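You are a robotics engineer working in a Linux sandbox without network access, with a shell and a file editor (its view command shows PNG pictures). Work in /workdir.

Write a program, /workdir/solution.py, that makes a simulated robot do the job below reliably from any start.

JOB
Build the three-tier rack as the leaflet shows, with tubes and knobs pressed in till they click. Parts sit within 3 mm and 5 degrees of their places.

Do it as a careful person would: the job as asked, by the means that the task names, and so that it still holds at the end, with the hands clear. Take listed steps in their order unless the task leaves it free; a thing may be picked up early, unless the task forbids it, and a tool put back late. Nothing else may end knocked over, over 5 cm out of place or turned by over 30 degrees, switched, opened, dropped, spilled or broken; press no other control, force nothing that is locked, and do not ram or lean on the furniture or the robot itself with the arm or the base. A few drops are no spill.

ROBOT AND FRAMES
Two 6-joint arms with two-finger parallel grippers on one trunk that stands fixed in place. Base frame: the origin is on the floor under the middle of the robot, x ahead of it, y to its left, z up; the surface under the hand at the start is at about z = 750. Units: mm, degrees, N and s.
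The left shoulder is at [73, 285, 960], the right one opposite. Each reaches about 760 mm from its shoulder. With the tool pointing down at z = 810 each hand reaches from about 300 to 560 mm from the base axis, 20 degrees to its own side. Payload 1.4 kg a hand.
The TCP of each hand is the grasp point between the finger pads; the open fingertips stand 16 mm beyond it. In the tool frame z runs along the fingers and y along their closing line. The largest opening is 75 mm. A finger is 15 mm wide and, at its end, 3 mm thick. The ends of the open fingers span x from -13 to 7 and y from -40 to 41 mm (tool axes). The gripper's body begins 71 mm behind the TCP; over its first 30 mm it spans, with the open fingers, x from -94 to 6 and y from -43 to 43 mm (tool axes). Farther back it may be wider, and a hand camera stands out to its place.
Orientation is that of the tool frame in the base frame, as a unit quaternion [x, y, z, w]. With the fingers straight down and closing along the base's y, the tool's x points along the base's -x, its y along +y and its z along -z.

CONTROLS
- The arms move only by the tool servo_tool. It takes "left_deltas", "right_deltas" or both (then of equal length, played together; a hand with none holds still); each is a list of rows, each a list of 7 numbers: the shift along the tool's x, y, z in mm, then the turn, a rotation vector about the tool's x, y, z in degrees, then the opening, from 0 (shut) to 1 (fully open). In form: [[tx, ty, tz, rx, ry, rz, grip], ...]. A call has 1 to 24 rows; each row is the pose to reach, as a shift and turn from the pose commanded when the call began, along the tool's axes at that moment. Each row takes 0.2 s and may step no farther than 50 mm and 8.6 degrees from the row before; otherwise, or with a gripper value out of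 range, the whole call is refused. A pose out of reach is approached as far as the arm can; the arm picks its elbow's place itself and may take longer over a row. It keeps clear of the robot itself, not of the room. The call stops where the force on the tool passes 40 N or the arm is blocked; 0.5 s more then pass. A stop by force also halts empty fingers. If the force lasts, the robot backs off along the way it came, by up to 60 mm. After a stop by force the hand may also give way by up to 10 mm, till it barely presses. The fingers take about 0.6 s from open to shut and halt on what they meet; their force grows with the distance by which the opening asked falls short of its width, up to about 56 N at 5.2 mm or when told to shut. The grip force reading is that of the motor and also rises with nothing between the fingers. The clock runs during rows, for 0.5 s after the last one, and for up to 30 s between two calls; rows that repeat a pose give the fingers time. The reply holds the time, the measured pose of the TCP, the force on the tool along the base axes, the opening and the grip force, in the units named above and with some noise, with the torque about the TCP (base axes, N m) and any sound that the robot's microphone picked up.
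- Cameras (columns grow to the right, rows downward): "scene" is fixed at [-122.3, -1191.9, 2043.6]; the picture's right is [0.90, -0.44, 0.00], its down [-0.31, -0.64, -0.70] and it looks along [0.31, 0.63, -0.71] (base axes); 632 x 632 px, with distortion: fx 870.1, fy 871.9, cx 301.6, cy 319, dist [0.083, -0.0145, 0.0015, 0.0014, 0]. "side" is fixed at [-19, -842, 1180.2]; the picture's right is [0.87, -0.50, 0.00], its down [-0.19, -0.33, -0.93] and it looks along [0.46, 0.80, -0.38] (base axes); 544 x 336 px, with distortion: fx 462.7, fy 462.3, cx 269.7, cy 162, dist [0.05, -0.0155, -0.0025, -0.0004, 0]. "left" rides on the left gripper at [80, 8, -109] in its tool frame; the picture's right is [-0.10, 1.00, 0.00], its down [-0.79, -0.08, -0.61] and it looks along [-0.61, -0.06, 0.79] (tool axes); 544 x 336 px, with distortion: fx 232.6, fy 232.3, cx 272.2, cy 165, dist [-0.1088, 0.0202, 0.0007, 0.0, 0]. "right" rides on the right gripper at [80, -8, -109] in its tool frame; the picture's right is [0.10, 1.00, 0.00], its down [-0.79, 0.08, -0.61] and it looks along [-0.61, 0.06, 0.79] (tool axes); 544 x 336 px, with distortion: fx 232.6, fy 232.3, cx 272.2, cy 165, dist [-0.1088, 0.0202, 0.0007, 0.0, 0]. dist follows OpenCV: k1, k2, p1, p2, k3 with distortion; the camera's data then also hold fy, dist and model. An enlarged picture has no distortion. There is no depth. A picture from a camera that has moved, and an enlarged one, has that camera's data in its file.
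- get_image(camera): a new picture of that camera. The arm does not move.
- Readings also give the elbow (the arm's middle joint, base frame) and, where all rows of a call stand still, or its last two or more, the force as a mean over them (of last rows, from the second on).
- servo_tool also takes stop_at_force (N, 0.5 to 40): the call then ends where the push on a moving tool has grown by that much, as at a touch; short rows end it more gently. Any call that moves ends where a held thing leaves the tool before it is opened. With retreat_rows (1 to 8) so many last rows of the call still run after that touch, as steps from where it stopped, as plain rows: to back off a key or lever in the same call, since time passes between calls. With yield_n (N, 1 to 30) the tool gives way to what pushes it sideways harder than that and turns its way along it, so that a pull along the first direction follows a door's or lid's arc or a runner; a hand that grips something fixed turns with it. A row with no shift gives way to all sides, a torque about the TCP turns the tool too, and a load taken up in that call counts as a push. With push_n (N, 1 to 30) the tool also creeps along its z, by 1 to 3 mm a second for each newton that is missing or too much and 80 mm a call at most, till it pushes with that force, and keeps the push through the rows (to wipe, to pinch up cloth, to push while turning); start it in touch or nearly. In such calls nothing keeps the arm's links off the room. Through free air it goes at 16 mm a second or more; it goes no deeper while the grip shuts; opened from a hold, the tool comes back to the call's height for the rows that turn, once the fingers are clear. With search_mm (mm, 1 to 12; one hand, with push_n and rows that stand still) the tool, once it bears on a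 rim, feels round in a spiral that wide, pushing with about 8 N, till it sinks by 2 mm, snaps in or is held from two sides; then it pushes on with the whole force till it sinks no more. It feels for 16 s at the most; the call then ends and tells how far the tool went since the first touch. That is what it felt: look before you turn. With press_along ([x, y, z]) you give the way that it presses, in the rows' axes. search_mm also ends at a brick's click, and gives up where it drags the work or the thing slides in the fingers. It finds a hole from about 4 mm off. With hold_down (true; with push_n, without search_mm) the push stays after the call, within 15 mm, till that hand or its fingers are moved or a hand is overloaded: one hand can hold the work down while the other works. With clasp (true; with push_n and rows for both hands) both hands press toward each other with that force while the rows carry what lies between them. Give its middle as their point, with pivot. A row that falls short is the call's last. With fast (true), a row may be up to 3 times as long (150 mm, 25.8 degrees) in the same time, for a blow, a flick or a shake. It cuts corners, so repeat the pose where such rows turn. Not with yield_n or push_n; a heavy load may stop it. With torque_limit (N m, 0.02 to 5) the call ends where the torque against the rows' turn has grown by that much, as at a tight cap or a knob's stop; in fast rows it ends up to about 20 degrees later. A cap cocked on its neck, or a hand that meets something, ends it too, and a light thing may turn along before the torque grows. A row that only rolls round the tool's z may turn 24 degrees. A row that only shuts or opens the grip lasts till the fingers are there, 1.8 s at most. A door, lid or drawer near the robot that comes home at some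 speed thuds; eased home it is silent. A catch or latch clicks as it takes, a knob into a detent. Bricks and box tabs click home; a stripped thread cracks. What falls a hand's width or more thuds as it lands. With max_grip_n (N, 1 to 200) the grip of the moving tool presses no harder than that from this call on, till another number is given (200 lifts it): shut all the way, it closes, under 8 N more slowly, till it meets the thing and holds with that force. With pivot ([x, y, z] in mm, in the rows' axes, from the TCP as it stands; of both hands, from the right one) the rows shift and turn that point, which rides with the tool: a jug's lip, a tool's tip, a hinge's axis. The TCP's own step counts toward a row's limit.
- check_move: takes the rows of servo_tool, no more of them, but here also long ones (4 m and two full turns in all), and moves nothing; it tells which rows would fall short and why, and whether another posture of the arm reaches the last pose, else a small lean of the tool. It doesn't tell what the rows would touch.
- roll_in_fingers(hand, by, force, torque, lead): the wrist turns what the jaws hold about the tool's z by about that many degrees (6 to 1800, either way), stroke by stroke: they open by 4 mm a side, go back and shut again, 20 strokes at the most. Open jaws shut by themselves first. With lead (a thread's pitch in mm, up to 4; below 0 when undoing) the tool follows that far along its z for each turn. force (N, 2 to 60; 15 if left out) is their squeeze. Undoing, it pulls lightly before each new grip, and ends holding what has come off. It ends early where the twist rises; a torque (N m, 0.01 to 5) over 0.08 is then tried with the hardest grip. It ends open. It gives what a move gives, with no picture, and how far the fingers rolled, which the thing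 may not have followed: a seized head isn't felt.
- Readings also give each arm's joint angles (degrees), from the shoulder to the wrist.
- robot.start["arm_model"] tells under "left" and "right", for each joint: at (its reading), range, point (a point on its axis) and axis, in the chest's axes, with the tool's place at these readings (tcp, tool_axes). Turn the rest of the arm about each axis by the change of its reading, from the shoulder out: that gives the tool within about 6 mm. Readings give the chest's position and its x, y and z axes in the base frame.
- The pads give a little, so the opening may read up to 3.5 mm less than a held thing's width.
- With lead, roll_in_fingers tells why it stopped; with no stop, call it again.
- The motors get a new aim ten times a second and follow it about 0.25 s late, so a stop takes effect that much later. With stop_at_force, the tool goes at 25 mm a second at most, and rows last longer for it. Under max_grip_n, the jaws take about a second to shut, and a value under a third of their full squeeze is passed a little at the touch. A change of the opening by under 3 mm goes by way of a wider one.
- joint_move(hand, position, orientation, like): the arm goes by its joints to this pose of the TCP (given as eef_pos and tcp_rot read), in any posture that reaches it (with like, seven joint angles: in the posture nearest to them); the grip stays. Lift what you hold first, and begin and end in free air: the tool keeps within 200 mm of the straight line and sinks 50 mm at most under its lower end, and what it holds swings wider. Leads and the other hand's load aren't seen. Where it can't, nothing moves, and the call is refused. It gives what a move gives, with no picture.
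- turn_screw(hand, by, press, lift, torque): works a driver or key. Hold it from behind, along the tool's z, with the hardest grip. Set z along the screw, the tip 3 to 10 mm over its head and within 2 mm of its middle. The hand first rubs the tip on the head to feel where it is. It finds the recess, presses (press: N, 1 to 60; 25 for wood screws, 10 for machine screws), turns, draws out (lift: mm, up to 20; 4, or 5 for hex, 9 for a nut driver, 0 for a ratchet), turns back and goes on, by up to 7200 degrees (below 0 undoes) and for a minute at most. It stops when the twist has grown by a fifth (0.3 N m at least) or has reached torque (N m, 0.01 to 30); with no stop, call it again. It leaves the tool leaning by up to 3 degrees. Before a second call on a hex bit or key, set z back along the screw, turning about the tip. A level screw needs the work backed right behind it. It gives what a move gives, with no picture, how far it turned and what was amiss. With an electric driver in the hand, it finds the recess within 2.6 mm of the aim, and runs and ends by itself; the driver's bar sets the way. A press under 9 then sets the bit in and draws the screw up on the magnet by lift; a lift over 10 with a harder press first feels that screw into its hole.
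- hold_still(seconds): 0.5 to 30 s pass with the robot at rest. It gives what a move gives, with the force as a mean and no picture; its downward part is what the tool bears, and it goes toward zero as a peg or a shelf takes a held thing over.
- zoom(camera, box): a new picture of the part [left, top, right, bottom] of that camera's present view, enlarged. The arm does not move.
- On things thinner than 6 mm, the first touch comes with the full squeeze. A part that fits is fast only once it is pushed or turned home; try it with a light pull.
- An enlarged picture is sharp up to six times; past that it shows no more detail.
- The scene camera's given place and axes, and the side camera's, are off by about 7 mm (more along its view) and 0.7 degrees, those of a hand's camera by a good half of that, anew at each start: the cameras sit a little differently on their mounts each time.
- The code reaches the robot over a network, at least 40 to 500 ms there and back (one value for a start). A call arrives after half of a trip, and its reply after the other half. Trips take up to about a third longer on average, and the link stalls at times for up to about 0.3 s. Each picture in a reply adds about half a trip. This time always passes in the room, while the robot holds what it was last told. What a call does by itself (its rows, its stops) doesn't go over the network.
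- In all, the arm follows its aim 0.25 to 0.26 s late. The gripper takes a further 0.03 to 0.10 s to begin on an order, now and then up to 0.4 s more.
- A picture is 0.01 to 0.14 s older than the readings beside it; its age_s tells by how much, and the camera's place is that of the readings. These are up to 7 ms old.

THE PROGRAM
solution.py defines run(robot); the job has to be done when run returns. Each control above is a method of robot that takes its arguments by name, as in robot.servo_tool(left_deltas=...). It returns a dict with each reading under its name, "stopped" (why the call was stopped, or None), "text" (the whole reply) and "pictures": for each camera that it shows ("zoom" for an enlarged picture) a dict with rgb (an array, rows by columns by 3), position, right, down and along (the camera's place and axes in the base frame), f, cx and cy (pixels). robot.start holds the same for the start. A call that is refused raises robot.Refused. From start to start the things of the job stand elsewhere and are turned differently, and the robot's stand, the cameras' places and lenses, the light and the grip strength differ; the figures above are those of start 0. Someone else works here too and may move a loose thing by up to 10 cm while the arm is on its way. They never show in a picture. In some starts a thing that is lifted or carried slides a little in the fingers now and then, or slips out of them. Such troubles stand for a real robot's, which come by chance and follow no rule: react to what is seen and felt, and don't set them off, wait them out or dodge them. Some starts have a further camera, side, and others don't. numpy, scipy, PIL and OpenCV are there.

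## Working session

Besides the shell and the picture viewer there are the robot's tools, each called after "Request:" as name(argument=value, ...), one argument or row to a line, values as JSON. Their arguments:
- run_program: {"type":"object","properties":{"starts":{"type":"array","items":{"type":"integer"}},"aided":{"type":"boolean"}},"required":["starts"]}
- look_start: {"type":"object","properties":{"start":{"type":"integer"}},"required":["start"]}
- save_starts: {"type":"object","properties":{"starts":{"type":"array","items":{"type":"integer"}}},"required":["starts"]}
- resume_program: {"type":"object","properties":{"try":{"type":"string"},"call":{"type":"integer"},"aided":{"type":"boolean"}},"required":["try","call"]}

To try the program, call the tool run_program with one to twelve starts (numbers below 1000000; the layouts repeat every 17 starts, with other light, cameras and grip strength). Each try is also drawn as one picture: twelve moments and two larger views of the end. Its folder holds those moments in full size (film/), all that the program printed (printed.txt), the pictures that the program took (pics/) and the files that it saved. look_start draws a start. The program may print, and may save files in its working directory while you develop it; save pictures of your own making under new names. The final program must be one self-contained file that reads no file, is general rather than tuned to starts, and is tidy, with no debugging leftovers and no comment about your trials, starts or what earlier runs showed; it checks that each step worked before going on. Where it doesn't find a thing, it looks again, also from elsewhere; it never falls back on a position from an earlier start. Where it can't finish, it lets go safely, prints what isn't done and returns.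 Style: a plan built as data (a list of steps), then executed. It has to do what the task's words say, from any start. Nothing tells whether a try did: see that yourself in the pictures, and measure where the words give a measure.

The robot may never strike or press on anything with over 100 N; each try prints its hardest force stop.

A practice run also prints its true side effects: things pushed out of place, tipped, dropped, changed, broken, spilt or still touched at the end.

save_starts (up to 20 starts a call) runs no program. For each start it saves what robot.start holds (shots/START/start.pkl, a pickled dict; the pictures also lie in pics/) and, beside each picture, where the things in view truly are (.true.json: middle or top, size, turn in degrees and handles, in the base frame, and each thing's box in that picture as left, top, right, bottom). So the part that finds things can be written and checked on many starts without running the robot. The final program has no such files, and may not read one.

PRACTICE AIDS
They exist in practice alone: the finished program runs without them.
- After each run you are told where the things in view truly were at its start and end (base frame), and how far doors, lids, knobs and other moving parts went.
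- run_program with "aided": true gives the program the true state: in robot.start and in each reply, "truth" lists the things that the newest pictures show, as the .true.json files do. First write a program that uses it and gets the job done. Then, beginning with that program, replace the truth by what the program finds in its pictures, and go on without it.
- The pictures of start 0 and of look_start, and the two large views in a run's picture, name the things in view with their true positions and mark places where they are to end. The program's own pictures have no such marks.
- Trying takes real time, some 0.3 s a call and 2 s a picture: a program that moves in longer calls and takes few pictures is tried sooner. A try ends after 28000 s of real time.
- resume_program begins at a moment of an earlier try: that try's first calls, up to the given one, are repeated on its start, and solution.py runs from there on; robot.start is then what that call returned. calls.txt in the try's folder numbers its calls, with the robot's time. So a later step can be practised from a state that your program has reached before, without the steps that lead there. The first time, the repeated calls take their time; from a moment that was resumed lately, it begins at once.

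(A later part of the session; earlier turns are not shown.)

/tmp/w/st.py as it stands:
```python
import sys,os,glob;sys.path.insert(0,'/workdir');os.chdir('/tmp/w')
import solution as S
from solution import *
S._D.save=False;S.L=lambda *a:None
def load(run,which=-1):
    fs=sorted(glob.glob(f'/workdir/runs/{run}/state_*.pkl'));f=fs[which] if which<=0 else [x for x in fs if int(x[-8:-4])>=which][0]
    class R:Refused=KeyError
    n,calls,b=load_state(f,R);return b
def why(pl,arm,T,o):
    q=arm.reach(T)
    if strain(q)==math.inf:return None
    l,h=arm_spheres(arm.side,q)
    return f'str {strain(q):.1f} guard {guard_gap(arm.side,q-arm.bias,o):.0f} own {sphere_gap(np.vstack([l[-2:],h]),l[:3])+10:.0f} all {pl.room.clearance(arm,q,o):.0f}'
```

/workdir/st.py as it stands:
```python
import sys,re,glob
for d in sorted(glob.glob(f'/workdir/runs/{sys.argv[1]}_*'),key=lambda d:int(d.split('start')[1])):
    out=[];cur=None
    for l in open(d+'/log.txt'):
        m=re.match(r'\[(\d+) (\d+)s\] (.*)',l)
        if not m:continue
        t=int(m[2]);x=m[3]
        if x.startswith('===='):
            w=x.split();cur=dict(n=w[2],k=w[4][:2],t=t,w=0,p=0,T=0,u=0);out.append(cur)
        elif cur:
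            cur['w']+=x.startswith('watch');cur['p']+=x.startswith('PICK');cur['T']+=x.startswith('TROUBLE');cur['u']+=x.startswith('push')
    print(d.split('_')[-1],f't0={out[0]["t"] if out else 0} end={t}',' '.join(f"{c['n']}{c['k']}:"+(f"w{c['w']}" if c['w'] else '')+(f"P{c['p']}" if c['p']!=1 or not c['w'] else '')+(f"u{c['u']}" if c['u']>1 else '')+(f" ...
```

```bash
cd /workdir; cat src/e_arm.py; cat src/z_dev.py
```

```text
# ---------------------------------------------------------------- moving an arm

FULL_OPENING = 75.0
STIFFNESS = np.array([80, 80, 80, 10, 10, 10.0])          # N m / rad
RUN_UP = np.array([1.0, 1.5, 1.2, 1.4, 1.4, 1.4])
MOST_TRIM = 2.0
JOINT_DOUBT = spread(0.2, 0.1, 0.1, 0.15, 0.15, 0.15)
BIAS_DOUBT = np.array([0.6, 0.5, 0.6, 2.8, 2.8, 2.8])
FOOTING_DOUBT = np.array([2.0, 2.0, 2.0, 0.4, 0.5, 0.01])
SQUARE = np.array([0, 27, 112, 41, 90, 0.0])    # straight ahead, fingers down


def friction_lag(q):
    """Degrees by which each moving joint trails its command. The shoulder's friction grows with the arm's reach."""
    out = UPPER_ARM * math.sin(q[1] * RAD) + FOREARM * math.sin((q[1] + q[2]) * RAD - FOREARM_BEND)
    return np.array([0.27, 0.17 + abs(out) / 680, 0.47, 0.45, 0.39, 0.33])


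def footing_rates(side):
    """The wrist's bias turns the tool but hardly shifts it in the square posture: the whole arm is shifted to make up for it."""
    return -jacobian(side, SQUARE)[:3] * [0, 0, 0, 1, 1, 1]


def camera_pose(picture):
    left, _, right = np.linalg.svd(np.array([picture["right"], picture["down"], picture["along"]]).T)
    return make_pose(left @ right, picture["position"])


class Arm:
    """One arm. Joint angles and poses are the true ones; bias is what the readings lack."""

    def __init__(self, robot, name):
        self.robot, self.name, self.side = robot, name, 1 if name == "left" else -1
        self.bias, self.calibrated = np.zeros(6), False
        self.footing = np.eye(4)                # how the arm's base is off
        self.correction = np.eye(4)             # that, and what the last look found amiss in this posture
        self.way, self.trim = np.ones(6), np.zeros(6)
        self.hand, self.held, self.grasp, self.heard = Node(np.eye(4), None), None, None, False
        self.grip, self.balance, self.setbacks = FULL_OPENING, None, []
        picture = robot.start["pictures"].get(name) or robot.get_image(camera=name)["pictures"][name]
        self.lens = Lens(picture)
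        self.read(robot.start)
        self.nominal_mount = self.mount = inv(self.hand.pose) @ camera_pose(picture)
        self.aim, self.command = self.q, None

    # ---- readings

    def read(self, reply):
        """Take the joint angles from a reply; its pose of the tool makes them finer."""
        angles = np.delete(np.array(reply[self.name + "_joint angles"], float), 2)
        pose = make_pose(Rotation.from_quat(reply[self.name + "_tcp_rot"]).as_matrix(), reply[self.name + "_eef_pos"])
        rates = jacobian(self.side, angles)
        weighted = rates.T / np.array([0.1, 0.1, 0.1, 0.05, 0.05, 0.05]) ** 2
        error = offset(pose, forward(self.side, angles))
        self.opening = float(reply[self.name + "_opening"])
        self.note(angles + np.linalg.solve(weighted @ rates + np.eye(6) / 0.035 ** 2, weighted @ error))

    def note(self, reading):
        self.reading, self.q = reading, reading + self.bias
        rates, doubt = jacobian(self.side, self.q), JOINT_DOUBT
        if not self.calibrated:
            rates[:3] += footing_rates(self.side)
            doubt = spread(*BIAS_DOUBT + 0.3)
        self.hand.pose = self.pose_at(self.q)
        self.hand.cov = rates @ doubt @ rates.T + spread(1.2, 1.2, 1.2, 0.2, 0.2, 0.2)

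    def pose_at(self, q):
        return self.correction @ forward(self.side, q)

    def reach(self, pose):
        return inverse(self.side, inv(self.correction) @ pose)

    def joints(self, pose):
        q = self.reach(pose)
        if q is None or joint_room(q - self.bias) < 0:
            raise Trouble(f"the {self.name} hand cannot reach that far")
        return q

    def trust_look(self):
        self.correction = self.hand.pose @ inv(forward(self.side, self.q))

    def forget_look(self):
        self.correction, self.trim = self.footing, np.zeros(6)
        self.note(self.reading)

    @contextlib.contextmanager
    def heading_for(self, pose):
        """Note a pose of the tool at which, or on the way to which, something goes wrong."""
        self.forget_look()
        try:
            yield
        except Trouble:
            self.setbacks.append(pose)
            raise

    def setbacks_near(self, pose):
        return sum(norm(change[:3]) < 25 and norm(change[3:]) < 25 for other in self.setbacks for change in [offset(other, pose)])

    def solids(self):
        return [(solid, self.hand.pose @ pose) for solid, pose in gripper_solids(self.opening)]

    def photograph(self, points=None):
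        """A picture of the whole view, or enlarged on these points."""
        if points is None:
            picture = self.robot.get_image(camera=self.name)["pictures"][self.name]
        else:
            size = self.lens.size
            pixels = np.clip(self.lens.pixels(apply(inv(self.hand.pose @ self.mount), points)), 0, size)
            half = size / 2 * np.clip((np.ptp(pixels, axis=0) / size).max(), 1 / 5.5, 0.9)
            middle = np.clip((pixels.min(0) + pixels.max(0)) / 2, half, size - half)
            frame = [int(round(v)) for v in (*(middle - half), *(middle + half))]
            picture = self.robot.zoom(camera=self.name, box=frame)["pictures"]["zoom"]
        reading = inverse(self.side, camera_pose(picture) @ inv(self.nominal_mount))
        self.note(self.reading if reading is None else reading)
        return picture

    # ---- commands

    def take_command(self):
        """Give the arm an absolute command where it stands, so that the next rows start from a known pose."""
        self.command, self.aim = self.reading, self.q
        pose = forward(self.side, self.command)
        with contextlib.suppress(self.robot.Refused):
            self.read(self.robot.joint_move(hand=self.name, position=pose[:3, 3].tolist(),
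                                            orientation=Rotation.from_matrix(pose[:3, :3]).as_quat().tolist(),
                                            like=np.insert(self.command, 2, 0).tolist()))

    def give(self, q, force, point):
        """How far the joints give when the tool exerts this force at this point."""
        wrench = np.r_[force, np.cross(point - self.pose_at(q)[:3, 3], force) * RAD]
        return jacobian(self.side, q).T @ wrench / (1000 * STIFFNESS * RAD ** 2)

    def command_for(self, q):
        command = q - self.bias + friction_lag(q) * self.way + self.trim
        if self.held:
            middle = apply(self.pose_at(q) @ self.held.pose, self.held.shape.middle)
            command += self.give(q, self.held.kind.weight * UP, middle)
        return command

    def send(self, commands):
        """Play joint commands, one a row, as calls of servo_tool."""
        if self.command is None:
            self.take_command()
        commands = list(commands)
        while commands:
            base, rows, last = inv(forward(self.side, self.command)), [], self.command
            while commands and len(rows) < 24:
                row = offset(base @ forward(self.side, commands[0]), np.eye(4))
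                step = row - (rows[-1] if rows else 0)
                if norm(row[3:]) > 120:
                    break
                if norm(step[:3]) > 48 or norm(step[3:]) > 8.2:
                    commands.insert(0, (last + commands[0]) / 2)
                else:
                    rows.append(row)
                    last = commands.pop(0)
            if not rows:
                commands.insert(0, (last + commands[0]) / 2)
                continue
            grip = min(1.0, self.grip / FULL_OPENING)
            reply = self.robot.servo_tool(**{self.name + "_deltas": [[*row.tolist(), grip] for row in rows]})
            self.command = last
            self.read(reply)
            self.heard |= "snap" in str(reply.get("heard"))
            short = "out of reach" in reply["text"]
            if reply["stopped"] or short and norm((forward(self.side, last) - forward(self.side, self.reading))[:3, 3]) > 12:
                self.command, self.aim, self.trim = None, self.q, np.zeros(6)
                raise Trouble(reply["stopped"] or f"the {self.name} arm cannot follow")
            if short:
                self.take_command()

    def follow(self, path, pace=40.0, hold=0):
        """Go through joint postures at about pace mm a row, easing in and out, and ahead of the joints' friction."""
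        path = np.array([self.aim, *path])
        lengths = [max(norm(d[:3]) / pace, norm(d[3:]) / min(7, pace / 2), 1e-6)
                   for a, b in zip(path, path[1:]) for d in [jacobian(self.side, (a + b) / 2) @ (b - a)]]
        marks = np.r_[0, np.cumsum(lengths)]
        count = math.ceil(marks[-1]) + (2 if marks[-1] > 1.5 else 0)
        speeds = np.minimum(np.minimum(np.arange(1, count + 1) / 2, np.arange(count, 0, -1) / 3), 1)
        commands, turned_at = [], path[0].copy()
        for mark in np.cumsum(speeds) / speeds.sum() * marks[-1]:
            q = np.array([np.interp(mark, marks, column) for column in path.T])
            self.way = np.where(np.abs(q - turned_at) > 0.12, np.sign(q - turned_at), self.way)
            turned_at = np.where((q - turned_at) * self.way > 0, q, turned_at)
            commands.append(self.command_for(q))
        self.send(commands + commands[-1:] * hold)
        self.aim = path[-1]

    def line(self, start, end):
        change = offset(end, start)
        count = math.ceil(max(norm(change[:3]) / 15, norm(change[3:]) / 4, 1e-6))
        return [self.joints(nudge(start, change * k / count)) for k in range(1, count + 1)]

    def slide(self, *poses, pace=12.0):
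        """Go to each pose in a straight line."""
        poses = [self.pose_at(self.aim), *poses]
        self.follow([q for a, b in zip(poses, poses[1:]) for q in self.line(a, b)], pace)

    def miss(self):
        """From where the tool is to where it was sent."""
        return offset(self.pose_at(self.aim), self.hand.pose)

    def settle(self, tolerance):
        """Work off what friction has left. Only the joints that matter are moved, harder each time that they stay short."""
        weights, urge, self.way = np.array([1, 1, 1, 2, 2, 2]), np.zeros(6), np.zeros(6)
        for tries in range(9):
            distance = norm(self.miss()[:3])
            if distance < tolerance * (1 + 0.15 * tries):
                return
            if distance > 12:
                break
            rates = jacobian(self.side, self.q) * weights[:, None]
            error = np.linalg.solve(rates.T @ rates + 2 * np.eye(6), rates.T @ (self.miss() * weights))
            way = np.sign(error) * (np.abs(error) * (norm(rates[:3].T) + 1) > 0.7)
            urge, self.way = (way == self.way) * np.minimum(urge + np.abs(error) / 2, MOST_TRIM), way
            self.send([self.command_for(self.q + way * (np.abs(error) + urge))])
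        raise Trouble(f"something holds the {self.name} hand back")

    def run_up(self, pose, rise=12.0):
        """Come to a pose from above, each joint always from the same side, which makes friction repeat."""
        q = self.joints(pose)
        back = self.joints(move(z=rise) @ pose) - q
        back[[0, 4, 5]] = -1e-3
        start = q + np.sign(back) * np.maximum(np.abs(back), RUN_UP * min(1, rise / 12))
        here = self.pose_at(self.aim)
        self.follow([self.joints(move(z=max(0, pose[2, 3] + rise / 2 - here[2, 3])) @ here), start, start], 14)
        self.follow([q], 5)
        self.trim = np.clip(self.trim + 0.7 * np.clip(self.aim - self.q, -1.5, 1.5), -MOST_TRIM, MOST_TRIM)

    def sink(self, direction, depth):
        """Go on from a run-up by this shift, with no joint starting or turning back for any other reason."""
        pose = self.pose_at(self.q)
        steps = [self.joints(move(*direction * d) @ pose) - self.q for d in np.linspace(0, depth, math.ceil(depth / 2.5) + 1)[1:]]
        self.aim = self.aim + steps[-1]
        self.send([self.command + step for step in steps])

    def push(self, force, point):
        """Press at a point where the tool stands, winding up each joint by just what it will give."""
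        command = self.reading + self.give(self.q, force, point)
        self.send(np.linspace(self.command, command, 5)[[1, 2, 3, 4, 4]])

    def relax(self):
        """Stay where the tool is and take the force off."""
        self.aim = self.q
        self.send([self.reading] if self.command is None else np.linspace(self.command, self.reading, 4)[1:])

    def rise(self, height):
        """Go straight up by this much, or as far as the arm can."""
        start = self.pose_at(self.aim)
        for z in np.arange(height, 0, -5):
            q = self.reach(move(z=z) @ start)
            if q is not None and joint_room(q - self.bias) > 1:
                return self.slide(move(z=z) @ start)

    # ---- holding

    def set_grip(self, opening):
        self.grip = opening
        if self.command is None:
            self.take_command()
        self.send([self.command] * 2)

    def take(self, part, grasp):
        """Shut the fingers on a part. Says whether they met something of its width."""
        tool, self.grasp = part.world() @ grasp.pose, grasp
        self.relax()
        self.set_grip(0)
        if not self.holds():
            self.set_grip(grasp.opening)
            return False
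        slip = offset(inv(tool) @ self.hand.pose, np.eye(4)) * [1, 0, 1, 0, 1, 0]
        part.set_held(self.hand, inv(grasp.pose @ nudge(np.eye(4), slip)))
        self.held = part
        self.relax()
        return True

    def holds(self):
        return 0.35 * self.grasp.width < self.opening < self.grasp.width + 2.5

    def check_hold(self):
        if not self.holds():
            raise Trouble(f"the {self.held.kind.name} slipped out of the fingers")

    def hold(self):
        """The grasp as it is now."""
        return self.grasp._replace(pose=inv(self.held.pose))

    def load(self):
        return self.held and (self.held.shape, self.held.pose)

    def let_go(self):
        self.relax()
        part, self.held = self.held, None
        part.set_loose(part.world())
        self.set_grip(self.grasp.release)


# ================================================================ DEV ONLY
import pickle as _pk, time as _tm, os as _os, traceback as _tb, sys as _sys
np.set_printoptions(precision=1, suppress=True, linewidth=170, sign=' ')
class _D: log=None; n=0; calls=0; t=0; fits=0; truth={}; save=True; pics=[]
def L(*a):
    if _D.log is None:_D.log=open('log.txt','w')
    print(f'[{_D.calls} {_D.t:.0f}s]',*a,file=_D.log,flush=True)
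class _Rec:
    keep=True
    def __init__(s,r):s._r=r;s.start=r.start;s.Refused=r.Refused;s._f=open('rec.pkl' if s.keep else '/dev/null','wb');s._keep('start',{},r.start)
    def _keep(s,name,kw,rep):
        _D.t=rep.get('time_s',_D.t);d=dict(rep);d.pop('text',None)
        d['pictures']={k:{**p,'rgb':cv2.imencode('.png',p['rgb'])[1]} for k,p in (rep.get('pictures') or {}).items() if k in('left','right','zoom')}
        _pk.dump((name,kw,d),s._f);s._f.flush()
        for t in rep.get('truth') or []:_D.truth.setdefault(t['name'],[]).append(t)
    def __getattr__(s,name):
        def f(**kw):
            rep=getattr(s._r,name)(**kw);_D.calls+=1;s._keep(name,kw,rep)
            for k in rep:
                if 'leant' in k:L('LEANT',k);print(k)
            if rep.get('stopped') or rep.get('heard'):L(name,'STOP',rep.get('stopped'),'HEARD',rep.get('heard'))
            return rep
        return f
def draw_fit(f,name):
    ims=[]
    for v in f.views:
        im=(255*(np.clip(v.image[:,:,::-1],0,255)/255)**.6).astype(np.uint8).copy()
        for t in f.traces:
            if t.view is v:
                e=t.rows@f.step;w=t.window(.6);pl,st=t.match(e,w/2)
                for u,ok in zip(t.pixels+t.normals*e[:,None],(abs(pl-e)<w)&(st>.4)):cv2.circle(im,tuple(np.round(u*16).astype(int)),12,(0,255,0) if ok else (0,0,255),-1,cv2.LINE_AA,4)
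        ims.append(cv2.resize(im,(544,336)))
    cv2.imwrite(name,np.hstack(ims),[cv2.IMWRITE_JPEG_QUALITY,85])
_Fit=Fit.__init__
def _fit(s,views,parts,scenery=(),rank=0):
    t=_tm.process_time();_Fit(s,views,parts,scenery,rank);_D.fits+=1
    nm=lambda p:getattr(getattr(p,'kind',None),'name','fingers').split()[0]
    if views[0].lens.distortion is None or nm(parts[0])=='fingers':
        L(f'  fit{_D.fits} r{rank} {_tm.process_time()-t:.2f}s s{s.surprise():.1f}',*[f'{nm(p)} {s.quality(p):.2f}'+str([f"{a:.2f}/{len(t.points)}" for t,a in s.shares.items() if t.part is p]).replace("'","") for p in parts],parts[0].world()[:3,3],f'col {colour_share(views[0],parts[0]):.2f}' if hasattr(parts[0],'kind') else '')
        if _D.save:draw_fit(s,f'f{_D.fits:03d}.jpg')
Fit.__init__=_fit
_sb=Bench.solve_bias
def _solve(s,sights,tray):
    w=_sb(s,sights,tray);L('bias',*[np.r_[a.bias,offset(a.footing@move(*arm_base(a.side)),move(*arm_base(a.side)))[:5]].round(1).tolist() for a in s.arms],w,tray.pose[:3,3]);return w
Bench.solve_bias=_solve
def show_parts(b):
    for p in b.parts:
        T=p.world();L('part',p.kind.name,p.middle(),f'yaw {bearing(T[:3,0]):.1f} tilt {angle_between(T[:3,2],UP):.1f} bottom {p.bottom():.1f}')
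def _wrap(cls,name,after=None,before=None):
    f=getattr(cls,name)
    def g(s,*a,**k):
        if before:before(s,*a,**k)
        r=f(s,*a,**k)
        if after:after(s,r,*a,**k)
        return r
    setattr(cls,name,g)
def _tool(T):
    return f'{T[:3,3]} hd {bearing(-T[:3,0]+T[:3,2]*1e-3):.0f} lean {angle_between(T[:3,2],-UP):.0f}'
def _opt(o):
    return f'{o.part.kind.name} at {o.part.middle()} {o.arm.name} cost {o.cost:.1f} pick {_tool(o.part.world()@o.grasp.pose)} place {_tool(o.goal.world()@o.grasp.pose)} {"seat" if o.goal.tray else "TABLE"}'
_wrap(Builder,'pick',lambda s,r,o:L('picked',r,f'open {o.arm.opening:.1f}','inhand',offset(inv(o.part.pose),o.grasp.pose) if r else ''),lambda s,o:L('PICK',_opt(o)))
_wrap(Fitting,'watch',lambda s,r:L('watch',len(s.eyes),str(r).replace('\n',''),'rot',offset(inv(s.goal.world())@s.part.world(),np.eye(4))[3:],'miss',s.arm.miss()[:3],'inhand',offset(inv(s.part.pose),s.arm.grasp.pose) if s.arm.held else '','aim',s.aim))
_wrap(Arm,'push',lambda s,r,f,p:L('push',f,s.hand.pose[:3,3],s.heard))
_wrap(Arm,'set_grip',lambda s,r,o:L('grip',s.name,o,f'{s.opening:.1f}','miss',s.miss()))
_wrap(Bench,'travel',lambda s,r,a,q:L('travel',a.name,_tool(a.hand.pose),'miss',a.miss()[:3]))
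_wrap(Bench,'examine',lambda s,r,p:L('EXAMINED',p.kind.name,p.middle(),f'axis {bearing(p.pose[:3,2]):.0f} tilt {angle_between(p.pose[:3,2],UP):.0f}',p in s.parts))
def _surveyed(s,r):
    show_parts(s);L('missing',{k.name:s.missing(k) for k in KINDS if s.missing(k)})
_wrap(Bench,'survey',_surveyed)
def draw_map(s,name):
    im=cv2.cvtColor((60+np.clip(s.space,0,40)*2+80*(s.space>0)).astype(np.uint8),cv2.COLOR_GRAY2BGR);im=cv2.resize(im,None,fx=3,fy=3,interpolation=0)
    for c,col in [(s.fixtures,(0,120,200)),(rack_cloud(s.site)[::5],(255,0,0))]+[(apply(p.world(),p.shape.cloud),(0,0,255)) for p in s.parts]:
        for u in ((c[:,:2]-[BENCH[0][0],BENCH[1][0]])*3/MAP_CELL+1).astype(int):cv2.circle(im,tuple(u),0,col)
    cv2.imwrite(name,im.transpose(1,0,2)[::-1,::-1])
class _P(_pk.Pickler):
    def persistent_id(s,o):
        if isinstance(o,Kind):return 'K'+o.name
        if isinstance(o,Shape):return 'S'+[k.name for k in KINDS if k.shape is o][0]
        if isinstance(o,_Rec):return 'R'
        if isinstance(o,type) and issubclass(o,Exception):return 'CTrouble'
        if isinstance(o,type) and o.__module__==__name__:return 'C'+o.__name__
class _U(_pk.Unpickler):
    def persistent_load(s,i):
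        if i=='R':return s.robot
        if i[0]=='C':return globals()[i[1:]]
        k=[k for k in KINDS if k.name==i[1:]][0];return k if i[0]=='K' else k.shape
def load_state(path,robot=None):
    u=_U(open(path,'rb'));u.robot=robot;return u.load()
def _save(s,n):
    _P(open(f'state_{_D.calls:04d}.pkl','wb')).dump((n,_D.calls,s))
def _act(name):
    f=getattr(Builder,name)
    def act(s,step):
        _save(s,_D.n)
        try:return f(s,step)
        except Trouble as e:L('TROUBLE',repr(e),'|'.join(f.name for f in _tb.extract_tb(e.__traceback__)[1:] if f.name not in('g','f')));raise
    setattr(Builder,name,act)
for _n in {s.action for s in PLAN}:_act(_n)
_perform=Builder.perform
def _per(s,step):
    if _D.n<0:draw_map(s,'map.png');L('site',s.site[:3,3],bearing(s.site[:3,0]));_D.n=0
    L('======== STEP',_D.n,step.action,step.kind.name,step.tier)
    _perform(s,step)
    _D.n+=1
    if _D.n>=_D.stop:raise SystemExit
Builder.perform=_per
_run=run
def run(robot):
    t=_tm.process_time();R=_Rec(robot);_D.n=-1
    cfg={};exec(open('/workdir/dev.cfg').read(),cfg);_D.stop=cfg.get('stop',99)
    if cfg.get('exp'):
        g=dict(globals());exec(open(cfg['exp']).read(),g);return g['exp'](R)
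    if cfg.get('peek'):
        for c in ('left','right'):robot.get_image(camera=c)
        for c,bx in cfg['peek'].items():robot.zoom(camera=c,box=bx)
        return
    try:
        if robot.start['time_s']>0:
            import glob
            best=None
            for path in cfg['resume']:
                st=load_state(path,R)
                d=sum(norm(np.delete(np.array(robot.start[a.name+'_joint angles']),2)-a.reading) for a in st[2].arms) if 'left_joint angles' in robot.start else 0
                if best is None or d<best[0]:best=(d,st,path)
            _D.n,_D.calls,b=best[1];L('resume',best[2],best[0])
            for step in PLAN[_D.n:]:b.perform(step)
            b.finish()
        else:_run(R)
    except SystemExit:pass
    except Exception:L(_tb.format_exc());print(_tb.format_exc()[-400:])
    import resource;print(f'step {_D.n} calls {_D.calls} sim {_D.t:.0f}s cpu {_tm.process_time()-t:.0f}s mem {resource.getrusage(0).ru_maxrss//1024}')
```

```bash
cd /workdir; cat /tmp/w/r2.py; echo ------; cat /tmp/w/r3.py; echo ------; cat /tmp/w/calls.py; echo -----; cat pm.py; ls runs | tail -20; cat runs/026_start89/printed.txt | head -30
```

```text
from st import *
import json
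d='/workdir/runs/026_start89'
calls=[int(l.split()[0]) for l in open(d+'/calls.txt') if l.split()[-1] in('zoom','get_image')]
files=sorted((f for f in glob.glob(d+'/pics/*.png') if not os.path.basename(f).startswith('000_')),key=lambda f:int(os.path.basename(f).split('_')[0]))
F=dict(zip(calls,files))
def pic(n):
    p=json.load(open(F[n][:-3]+'json'));p['rgb']=cv2.imread(F[n])[:,:,::-1].copy();return p
def setarm(arm,n):arm.note(inverse(arm.side,camera_pose(pic(n))@inv(arm.nominal_mount)))
def views(b,*pairs):
    for arm,n in pairs:setarm(arm,n)
    return [View(pic(n),arm.hand,arm.mount,arm.solids()[:5]+b.other(arm).solids(),arm.balance) for arm,n in pairs]
def setup():
    b=load('027_start89',583);Lh,Rh=b.arms
    for a in b.arms:a.forget_look()
    green,pink=b.trays;green.cov=spread(8,8,1,.3,.3,3)
    pegs=[p for p in b.parts if p.parent is pink and p.kind is TUBE]
    for first in (Lh,Rh):
        if (first.side==1)==(pic(580)['position'][1]>pic(581)['position'][1]):break
    vs=views(b,(first,580),(b.other(first),581));R=[]
    setarm(Lh,599);v=views(b,(Rh,600))[0]
    places=grid((280,420),(-70,70),5,pink.world()[2,3]-PINK.stand)
    for sc,pose in sightings(v,PINK,PINK.postures(4),places,3):
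        tw=pose if pose[:3,0]@pink.world()[:3,0]>0 else pose@rz(180)
        old=snapshot([green]);green.pose=tw@inv(pink.world())@green.pose;green.cov=spread(7,7,1,.3,.3,4);vs=views(b,(first,580),(b.other(first),581))
        ok=b.fit(vs,[pink],pegs,wide=False);print(sc,ok,green.pose[:3,3],bearing(green.pose[:3,0]))
        if ok:break
        restore(old)
    cream,=b.loose(CREAM);seats=seat_goals(CREAM,pink);o=b.choose([cream],seats);print(S._opt(o))
    Lh.opening=24;print(b.fit(views(b,(Lh,584)),[cream]));Lh.trust_look();print(b.fit(views(b,(Lh,589)),[cream]))
    o=o._replace(grasp=min(CREAM.grasps,key=lambda g:norm(offset(cream.world()@g.pose,Lh.hand.pose))))
    tool=cream.world()@o.grasp.pose;slip=offset(inv(tool)@Lh.hand.pose,np.eye(4))*[1,0,1,0,1,0]
    Lh.grasp=o.grasp;cream.set_held(Lh.hand,inv(o.grasp.pose@nudge(np.eye(4),slip)));Lh.held=cream;Lh.opening=2.7
    print(b.fit(views(b,(Lh,594)),[cream]),offset(inv(cream.pose),o.grasp.pose))
    for a in b.arms:a.forget_look()
    setarm(Lh,599);o=o._replace(goal=min(seats[0],key=lambda g:norm(offset(g.world(),cream.world()))))
    return b,o,cream,pink,pegs
if __name__=='__main__':
  b,o,cream,pink,pegs=setup();Lh,Rh=b.arms
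  S.L=lambda *a:print(' '.join(map(str,a))[:190]);S._D.save=True;S._D.fits=0
  for n in (599,603):
    ok=b.fit(views(b,(Lh,n),(Rh,n+1)),[cream],pegs,helpers=[pink])
    print('WATCH',n,ok,str(apply(inv(o.goal.world())@cream.world(),CREAM.entry)-CREAM.entry).replace('\n',''),offset(inv(cream.pose),o.grasp.pose),b.trays[0].pose[:3,3])
    for a in b.arms:a.trust_look()
------
from r2 import *
b,o,cream,pink,pegs=setup();Lh,Rh=b.arms
lines=[];S.L=lambda *a:lines.append(' '.join(map(str,a)))
for n in (599,603,607,611,615,619,622,627,631,639,646,659):
    lines.clear();ok=b.fit(views(b,(Lh,n),(Rh,n+1)),[cream],pegs,helpers=[pink])
    e=apply(inv(o.goal.world())@cream.world(),CREAM.entry)-CREAM.entry
    print(n,ok,len(lines),lines[0].split('tube')[0][-38:],e[0],e[3],'inhand',offset(inv(cream.pose),o.grasp.pose)[[0,2,4]],'rack',b.trays[0].pose[:3,3],round(bearing(b.trays[0].pose[:3,0])))
    for a in b.arms:a.trust_look()
------
import pickle,sys,numpy as np
np.set_printoptions(precision=1,suppress=True,linewidth=170)
run,a,b,hand=sys.argv[1],int(sys.argv[2]),int(sys.argv[3]),sys.argv[4]
f=open(f'/workdir/runs/{run}/rec.pkl','rb');i=0
while i<=b:
    name,kw,d=pickle.load(f)
    if i>=a and hand+'_eef_pos' in d:print(i,name,len(kw.get(hand+'_deltas',[])),d[hand+'_eef_pos'],'F',d.get(hand+'_force'),'q',d[hand+'_joint angles'],d[hand+'_opening'],d.get('heard',''),d.get('stopped') or '')
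    i+=1
-----
"""pm.py RUN callnos... : montage of a run's own pictures -> /tmp/w/a.png"""
import sys,glob,os,cv2,numpy as np
d=f'/workdir/runs/{sys.argv[1]}'
calls=[l.split()[0] for l in open(d+'/calls.txt') if l.split()[-1] in('zoom','get_image')]
files=sorted((f for f in glob.glob(d+'/pics/*.png') if not os.path.basename(f).startswith('000_')),key=lambda f:int(os.path.basename(f).split('_')[0]))
print(len(calls),len(files));F=dict(zip(calls,files));ims=[]
for n in sys.argv[2:]:
    im=cv2.resize((255*(cv2.imread(F[n])/255)**.6).astype(np.uint8),(400,247));cv2.putText(im,n+' '+os.path.basename(F[n]),(4,16),0,.55,(0,255,255),1);ims.append(im)
while len(ims)%4:ims.append(0*ims[0])
cv2.imwrite('/tmp/w/a.png',np.vstack([np.hstack(ims[i:i+4]) for i in range(0,len(ims),4)]))
024_start63
024_start67
025_start69
025_start73
025_start75
025_start77
025_start80
025_start83
026_start85
026_start87
026_start88
026_start89
026_start91
026_start93
027_start101
027_start89
027_start95
027_start96
027_start98
027_start99
Starting over: the cup is not between the fingers
Starting over: the divider and its seat are not both to be seen
Starting over: the left arm cannot follow
Starting over: the cream tray and its seat are not both to be seen
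Starting over: the cream tray and its seat are not both to be seen
Starting over: the cream tray and its seat are not both to be seen
Starting over: the cream tray and its seat are not both to be seen
Starting over: the cream tray and its seat are not both to be seen
Starting over: there is no way to take a knob to its place
Starting over: the knob and its seat are not both to be seen
Starting over: something holds the right hand back
Starting over: no knob is to be seen
Starting over: no knob is to be seen
Starting over: no knob is to be seen
Starting over: there is no way to take a knob to its place
Starting over: there is no way to take a knob to its place
Starting over: there is no way to take a knob to its place
Starting over: there is no way to take a knob to its place
Giving up: the knob did not get to its place
Not in place: knob (tier 3), cup (tier 3), cup (tier 3)
```

```bash
cd /workdir; cat src/h_plan.py
```

```text
# ---------------------------------------------------------------- choosing grasps, places and viewpoints

HOVER = 65.0        # height from which a part is measured, and to which it is lifted
APPROACH = 25.0     # gap at which a part arrives over its seat
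SAFE_GAP, BRUSHING_GAP = 1.5, -3.0      # the least room round the hand: as a rule, and where there is no other way
HANDY, AWKWARD, BRUSHING, LOST_CAUSE = 6.0, 9.0, 16.0, 50.0     # costs of a move

Option = namedtuple("Option", "cost part arm grasp goal regrip", defaults=[None])   # regrip: the grasp to change to at the goal


class Goal(namedtuple("Goal", "pose tray")):
    """Where a part is to go: a pose in the frame of a tray, or on the bare table if there is no tray."""

    def world(self):
        return self.tray.world() @ self.pose if self.tray else self.pose

    def over(self, kind, gap, aside=0.0):
        """The pose of a part whose entry points are this far over their place."""
        return self.world() @ move(-aside, 0, kind.depth + gap)

    def arrival(self, kind):
        return self.over(kind, APPROACH, 1.8 * kind.aside) if self.tray else move(z=HOVER) @ self.pose

    def end(self, kind):
        """Its pose, and the shift from there to where a part arrives."""
        return self.world(), np.rint(self.arrival(kind) - self.world())[:3, 3]


def by_cost(options):
    return min(filter(None, options), key=lambda option: option.cost, default=None)


def cheapest(choices, surcharge):
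    """The best of (cost, ...) choices once a surcharge is added, which is only worked out for the promising ones."""
    best = (math.inf,)
    for cost, *rest in sorted(choices, key=lambda choice: choice[0]):
        if cost >= best[0]:
            break
        cost += surcharge(*rest)
        if cost < best[0]:
            best = (cost, *rest)
    return best if best[0] < math.inf else None


def remembered(function):
    """Spare a function of (arm, tool pose, numbers) from working the same case twice."""
    results = {}

    def recall(arm, tool, *numbers):
        key = (arm, np.rint(tool * 50).astype(int).tobytes(), numbers)
        if key not in results:
            results[key] = function(arm, tool, *numbers)
        return results[key]
    return recall


class Planner:
    """Weighs the ways to move one part by how strained the arm is and how crowded the hand."""

    def __init__(self, part, room):
        self.part, self.room = part, room._replace(floor=TABLE + (-6 if part.fall else 8))
        self.effort, self.crowding = remembered(self.effort), remembered(self.crowding)

    def effort(self, arm, tool, *lift):
        worst = strain(arm.reach(tool)) if tool[2, 2] < -0.6 else math.inf
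        for shift in {lift, (0, 0, lift[2])} if worst < math.inf else ():
            worst = max(worst, strain(arm.reach(move(*shift) @ tool)))
        return worst if worst == math.inf else worst + excess(tool[0, 3], 600, 60) + 3 * arm.setbacks_near(tool)

    def crowding(self, arm, tool, opening, *lift):
        gap = math.inf
        for share in (0, 1 / 3, 1):
            q = arm.reach(move(*np.multiply(lift, share)) @ tool)
            gap = min(gap, -math.inf if q is None else self.room.clearance(arm, q, opening))
            if gap < BRUSHING_GAP:
                return math.inf
        return excess(14, gap, 5) + BRUSHING * (gap < SAFE_GAP)

    def holds(self, arms):
        """The pairs (arm, grasp) that have the part, or can take it where it is."""
        part = self.part
        holds = [(arm, arm.hold()) for arm in arms if arm.held is part]
        grasps = lying_grasps(part.attitude()) if part.fall else part.kind.grasps
        return holds or self.able(arms, grasps, [Goal(part.world(), None)])

    def able(self, arms, grasps, goals):
        """The pairs (arm, grasp) that reach one of the goals."""
        ends = [goal.end(self.part.kind) for goal in goals]
        return [(arm, grasp) for arm, grasp in itertools.product(arms, grasps)
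                if any(self.effort(arm, pose @ grasp.pose, *lift) < math.inf for pose, lift in ends)]

    def best(self, holds, start, goals, roughly=False):
        """The best option from a start (None if the part is in hand) to one of the goals, or None."""
        ends, choices = [(goal, *goal.end(self.part.kind)) for goal in goals], []
        for arm, grasp in holds:
            cost = grasp.cost + (0 if start is None else self.effort(arm, start @ grasp.pose, 0, 0, HOVER))
            if cost < math.inf:
                choices += [(cost + self.effort(arm, pose @ grasp.pose, *lift), arm, grasp, goal, pose, lift)
                            for goal, pose, lift in ends]

        def surcharge(arm, grasp, _, pose, lift):
            cost = 0 if start is None else self.crowding(arm, start @ grasp.pose, grasp.opening, 0, 0, HOVER)
            return cost if cost == math.inf else cost + self.crowding(arm, pose @ grasp.pose, grasp.release, *lift)

        best = cheapest(choices, (lambda *_: 0) if roughly else surcharge)
        return best and Option(best[0], self.part, *best[1:4])

    def direct(self, arms, goals):
        """The best way straight to one of the goals, with the part as it stands or as it is held."""
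        return self.best(self.holds(arms), self.start(), goals)

    def start(self):
        return None if self.part.parent else self.part.world()

    def rests(self, places, fall=None):
        return [move(*place) @ posture for place in places for posture in self.part.kind.postures(30, fall)]

    def rest_goals(self, rest):
        return [Goal(rest @ twin, None) for twin in self.part.kind.twins()]

    def detour(self, arms, places, later, goals, fall=None):
        """The best way to stand or lay it at one of these places, counting in how the later planner gets on to the goals."""
        start, rests = self.start(), self.rests(places, fall)
        holds = [(arm, grasp) for arm, grasp in self.holds(arms)
                 if start is None or self.crowding(arm, start @ grasp.pose, grasp.opening, 0, 0, HOVER) < math.inf]
        later_holds = later.able(arms, lying_grasps(fall) if fall else self.part.kind.grasps, goals)

        def weigh(rest, roughly=False):
            option = self.best(holds, start, self.rest_goals(rest), roughly)
            onward = option and later.best(later_holds, rest, goals, roughly)
            return onward and option._replace(cost=option.cost / 2 + onward.cost)

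        rough = [(option.cost, i) for i, rest in enumerate(rests) if (option := weigh(rest, True))]
        best = None
        for tried, (cost, i) in enumerate(sorted(rough)):
            if best and (cost > best.cost - 0.5 or tried > 60):
                break
            best = by_cost([best, weigh(rests[i])])
        return best

    def long_detour(self, arms, places, later, goals):
        """The best first move of three; the second is to one of the rests from which the later planner gets on best."""
        holds, rests = later.able(arms, self.part.kind.grasps, goals), self.rests(places)
        ranked = sorted((option.cost, i) for i, rest in enumerate(rests) if (option := later.best(holds, rest, goals)))[:8]
        stages = [goal for _, i in ranked for goal in self.rest_goals(rests[i])]
        option = self.detour(arms, places, self, stages)
        return option and option._replace(cost=option.cost + ranked[-1][0])

    def elsewhere(self, arms, places, fall=None):
        """The easiest way to stand or lay it at some other place, with no plan for what comes then."""
        places = [place for place in places if norm(place - self.part.middle()) > 60][:12]
        option = self.direct(arms, [goal for rest in self.rests(places, fall) for goal in self.rest_goals(rest)])
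        return option and option._replace(cost=option.cost + LOST_CAUSE)

    def regrip(self, arms, places, goals):
        """The best way to stand it between the fingers at one of these places, and to take it there at another lean."""
        kind, options = self.part.kind, []
        for rest in table_goals(kind, places):
            if down := self.direct(arms, [rest]):
                holds = [(down.arm, grasp) for grasp in kind.grasps if grasp.pose[:3, 1] @ down.grasp.pose[:3, 1] > 0]
                if onward := self.best(holds, rest.pose, goals):
                    options.append(down._replace(cost=down.cost / 2 + onward.cost, regrip=onward.grasp))
        return by_cost(options)


def rack_cloud(site, knobs=True):
    """Points all over the rack as it will stand."""
    trays = [apply(site @ move(z=tier * TIER), tray.shape.cloud) for tier, tray in enumerate(TRAYS)]
    pegs = [apply(site @ move(z=tier * TIER) @ seat, kind.shape.cloud)
            for tier, kind in enumerate([TUBE, TUBE] + [KNOB] * knobs) for seat in kind.seats]
    return np.vstack(trays + pegs)


def seat_goals(kind, tray, taken=()):
    """For each free seat the goals that fill it. Pegs begin far from the right arm; cups near it, where only it reaches."""
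    free = [seat for seat in kind.seats if all(norm(seat[:3, 3] - part.pose[:3, 3]) > 10 for part in taken)]
    free.sort(key=lambda seat: norm((tray.world() @ seat)[:2, 3] - arm_base(-1)[:2]), reverse=kind is not CUP)
    return [[Goal(seat @ twin, tray) for twin in kind.twins()] for seat in free]


def table_goals(kind, places):
    return [Goal(move(*place) @ move(z=kind.stand) @ rz(angle), None) for place in places for angle in range(0, 360, 30)]


def goals_as_held(part, places):
    """Poses on the table in which the part is left as the fingers happen to hold it."""
    pose = pointing(0, 20) @ part.pose
    height = max(28, -apply(pose, part.shape.corners)[:, 2].min())
    return [Goal(move(*place) @ move(z=height) @ rz(angle) @ pose, None) for place in places for angle in range(0, 360, 30)]


def top_tray(site):
    return Node(site @ move(z=2 * TIER), None)


def choose_site(bench, tray):
    """The place for the green tray: on bare table, broadside to the right arm, in reach of both and clear of other parts."""
    sites = [move(*place) @ rz(yaw) for place in grid((250, 441), (-150, 221), 10, TABLE + GREEN.stand)
             for yaw in range(0, 180, 15)]
    sites = np.array([tray.world()] + sites)
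    posts, outline = (np.einsum("sij,pj->spi", sites, np.c_[points, np.zeros(len(points)), np.ones(len(points))])
                      for points in (POSTS, list(itertools.product(np.linspace(-90, 90, 9), (-48, 0, 48)))))
    bare = bench.bare_around(outline).min(1)
    cost = excess(28, bare, 8) + 50 * (bare < 14) + excess(235, posts[..., 0].min(1), 10) + 1.0 * (np.arange(len(sites)) > 0)
    rays = sites[:, :2, 3] - arm_base(-1)[:2]
    cost += excess(np.arcsin(np.abs((rays * sites[:, :2, 0]).sum(1)) / norm(rays)) / RAD, 10, 14)
    for arm, unit in zip(bench.arms, (50, 28)):
        cost += excess(norm(posts[..., :2] - arm_base(arm.side)[:2]).max(1), 460, unit)
    for part in bench.parts:
        if part is not tray:
            rays = apply(part.world(), part.shape.corners[::max(1, len(part.shape.corners) // 30)]) - sites[:, None, :3, 3]
            local = np.einsum("spi,sij->spj", rays, sites[:, :3, :2])
            gap = norm(np.maximum(np.abs(local) - [97, 55], 0)).min(1)
            cost += np.minimum(excess(60, gap, 25), 1.5) if part.kind in (CUP, KNOB) else excess(70, gap, 22)
    empty = Room(np.zeros((0, 3)), TABLE, [], None)
    dividers = [Planner(part, empty) for part in bench.parts if part.kind is DIVIDER]

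    def surcharge(site):
        """The top tier is the farthest reach."""
        cup = Planner(Part(CUP, site), empty._replace(cloud=rack_cloud(site)))
        cups = [cup.best(cup.able(bench.arms, CUP.grasps, goals), None, goals) for goals in seat_goals(CUP, top_tray(site))]
        divider = by_cost(planner.direct(bench.arms, *seat_goals(DIVIDER, top_tray(site))) for planner in dividers)
        return max(divider.cost if divider else AWKWARD, *(option.cost if option else LOST_CAUSE for option in cups)) / 2

    return cheapest([(cost[i], sites[i]) for i in np.argsort(cost)[:200]], surcharge)[1]


def free_places(bench, part, cloud):
    """Places on the bare table with room for a part, well apart from each other, the roomiest first."""
    places = grid((230, 621), (-450, 600), 15, TABLE)
    size = norm(part.shape.corners[:, :2] - part.shape.middle[:2]).max()
    places = places[bench.bare_around(places) > size + 8]
    gaps = KDTree(cloud[:, :2]).query(places[:, :2])[0] - size
    chosen = []
    for i in np.argsort(-np.minimum(gaps, 70) + np.abs(places[:, :2] - (400, 0)) @ (0.1, 0.05)):
        if gaps[i] > 20 and all(norm(places[i] - place) > 45 for place in chosen):
            chosen.append(places[i])
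    return chosen


def viewpoint(bench, watcher, worker, postures, points, screens):
    """A posture from which the watcher sees these points across the worker's own line of sight, or None."""
    target, eye = points.mean(0), (worker.hand.pose @ worker.mount)[:3, 3]
    heading = bearing(target - arm_base(watcher.side))
    room = bench.room()._replace(bystander=np.vstack([spheres for q in postures for spheres in arm_spheres(worker.side, q)]))
    screens = screens + worker.solids()
    choices = []
    for turn, lean, aside, over in itertools.product(range(-80, 81, 20), range(-14, 59, 12), (0, -20, 20, -38, 38), (20, 6)):
        axes, sight = pointing(heading + turn, lean), (watcher.mount @ rx(over) @ ry(aside))[:3, 2]
        ray = apply(axes, sight)
        across = angle_between(ray * [1, 1, 0], (target - eye) * [1, 1, 0])
        cost = ((across - 90) / 35) ** 2 + abs(aside) / 50 + ((angle_between(ray, -UP) - 52) / 16) ** 2 + (20 - over) / 30
        for distance in (220, 260, 300, 350, 410):
            q = watcher.reach(move(*(target - apply(axes, watcher.mount[:3, 3] + distance * sight))) @ axes)
            if strain(q) < 5:
                choices.append((cost + 0.5 * strain(q) + distance / 80 + norm(q - watcher.aim) / 150, q))

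    def surcharge(q):
        if room.clearance(watcher, q, watcher.opening) < 25:
            return math.inf
        tool = watcher.pose_at(q)
        own = [(solid, tool @ pose) for solid, pose in gripper_solids(watcher.opening)[:5]]
        unseen = ~watcher.lens.covers(watcher.lens.pixels(apply(inv(tool @ watcher.mount), points)), 12)
        return 8 * (unseen | hidden(points, (tool @ watcher.mount)[:3, 3], screens + own, -3)).mean()

    best = cheapest(choices, surcharge)
```

```bash
cd /workdir; python3 pm.py 026_start89 594 599 600 603 604 607 608 611 612 615 616 619; cd /tmp/w; time python3 r3.py 2>&1 | tail -14 | cut -c1-200
```

```text
1255 1255
True
True [ 2.6 -0.1 -0.8  0.  -0.1 -0.2]
599 True 11 s s2.2 cream 0.20[0.23/376, 0.18/375]  [ 7.4 -6.3 47.3] [ 19.  -10.9  -8.1] inhand [  4.4   1.4  18. ] rack [390.  -66.4 796.4] 134
603 True 1 s s1.9 cream 0.68[0.66/354, 0.70/345]  [10.3 -7.5 13. ] [11.5 -9.9  7.6] inhand [  4.    1.4  18.1] rack [390.  -67.2 796.4] 134
607 True 1 s s3.0 cream 0.71[0.74/356, 0.68/343]  [10.2 -8.6 12.8] [10.9 -9.9  6.9] inhand [  4.2   1.4  18.1] rack [388.4 -68.8 796.6] 134
611 True 1 s s3.1 cream 0.70[0.72/356, 0.67/343]  [10.  -8.5 12.9] [ 10.9 -10.3   7. ] inhand [  4.4   1.5  18.2] rack [387.4 -70.5 796.7] 134
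615 True 1 s s3.3 cream 0.71[0.72/357, 0.70/340]  [ 9.8 -8.5 12.8] [ 10.8 -10.4   7.2] inhand [  4.3   1.4  18.2] rack [386.2 -72.4 796.8] 134
619 True 1 s s3.6 cream 0.70[0.75/356, 0.66/336]  [ 9.8 -8.5 12.9] [ 10.7 -10.4   7.2] inhand [  4.4   1.5  18.2] rack [385.1 -74.  796.9] 134
622 True 1 s s0.5 cream 0.67[0.72/354, 0.63/338]  [ 9.6 -8.5 12.7] [ 10.7 -10.7   7.4] inhand [  4.3   1.5  18.3] rack [385.2 -74.1 796.8] 134
627 True 2 s s4.6 cream 0.67[0.73/358, 0.61/336]  [ 9.5 -8.5 13.1] [ 10.7 -10.7   7.2] inhand [  4.3   1.5  18.2] rack [383.8 -76.5 797.1] 134
631 True 2 s s4.9 cream 0.70[0.71/358, 0.70/331]  [ 9.5 -8.5 13.1] [ 10.7 -10.9   7.4] inhand [  4.4   1.5  18.3] rack [382.8 -79.2 797.3] 133
639 True 2  s10.0 cream 0.67[0.70/364, 0.65/325]  [ 9.4 -8.6 12.7] [ 10.6 -10.9   8. ] inhand [  4.4   1.6  18.4] rack [380.3 -84.3 797.8] 133
646 True 2 s s4.9 cream 0.70[0.76/355, 0.65/321]  [ 9.3 -8.7 12.4] [ 10.4 -11.1   8.4] inhand [  4.3   1.6  18.5] rack [379.1 -86.7 797.8] 133
659 True 9 s s9.5 cream 0.62[0.61/374, 0.65/277]  [ 9.  -9.  12.4] [ 10.3 -11.8   8.2] inhand [  4.4   1.7  18.7] rack [377.9 -92.5 799.8] 132
real	0m36.581s
user	1m5.395s
sys	0m0.398s
```

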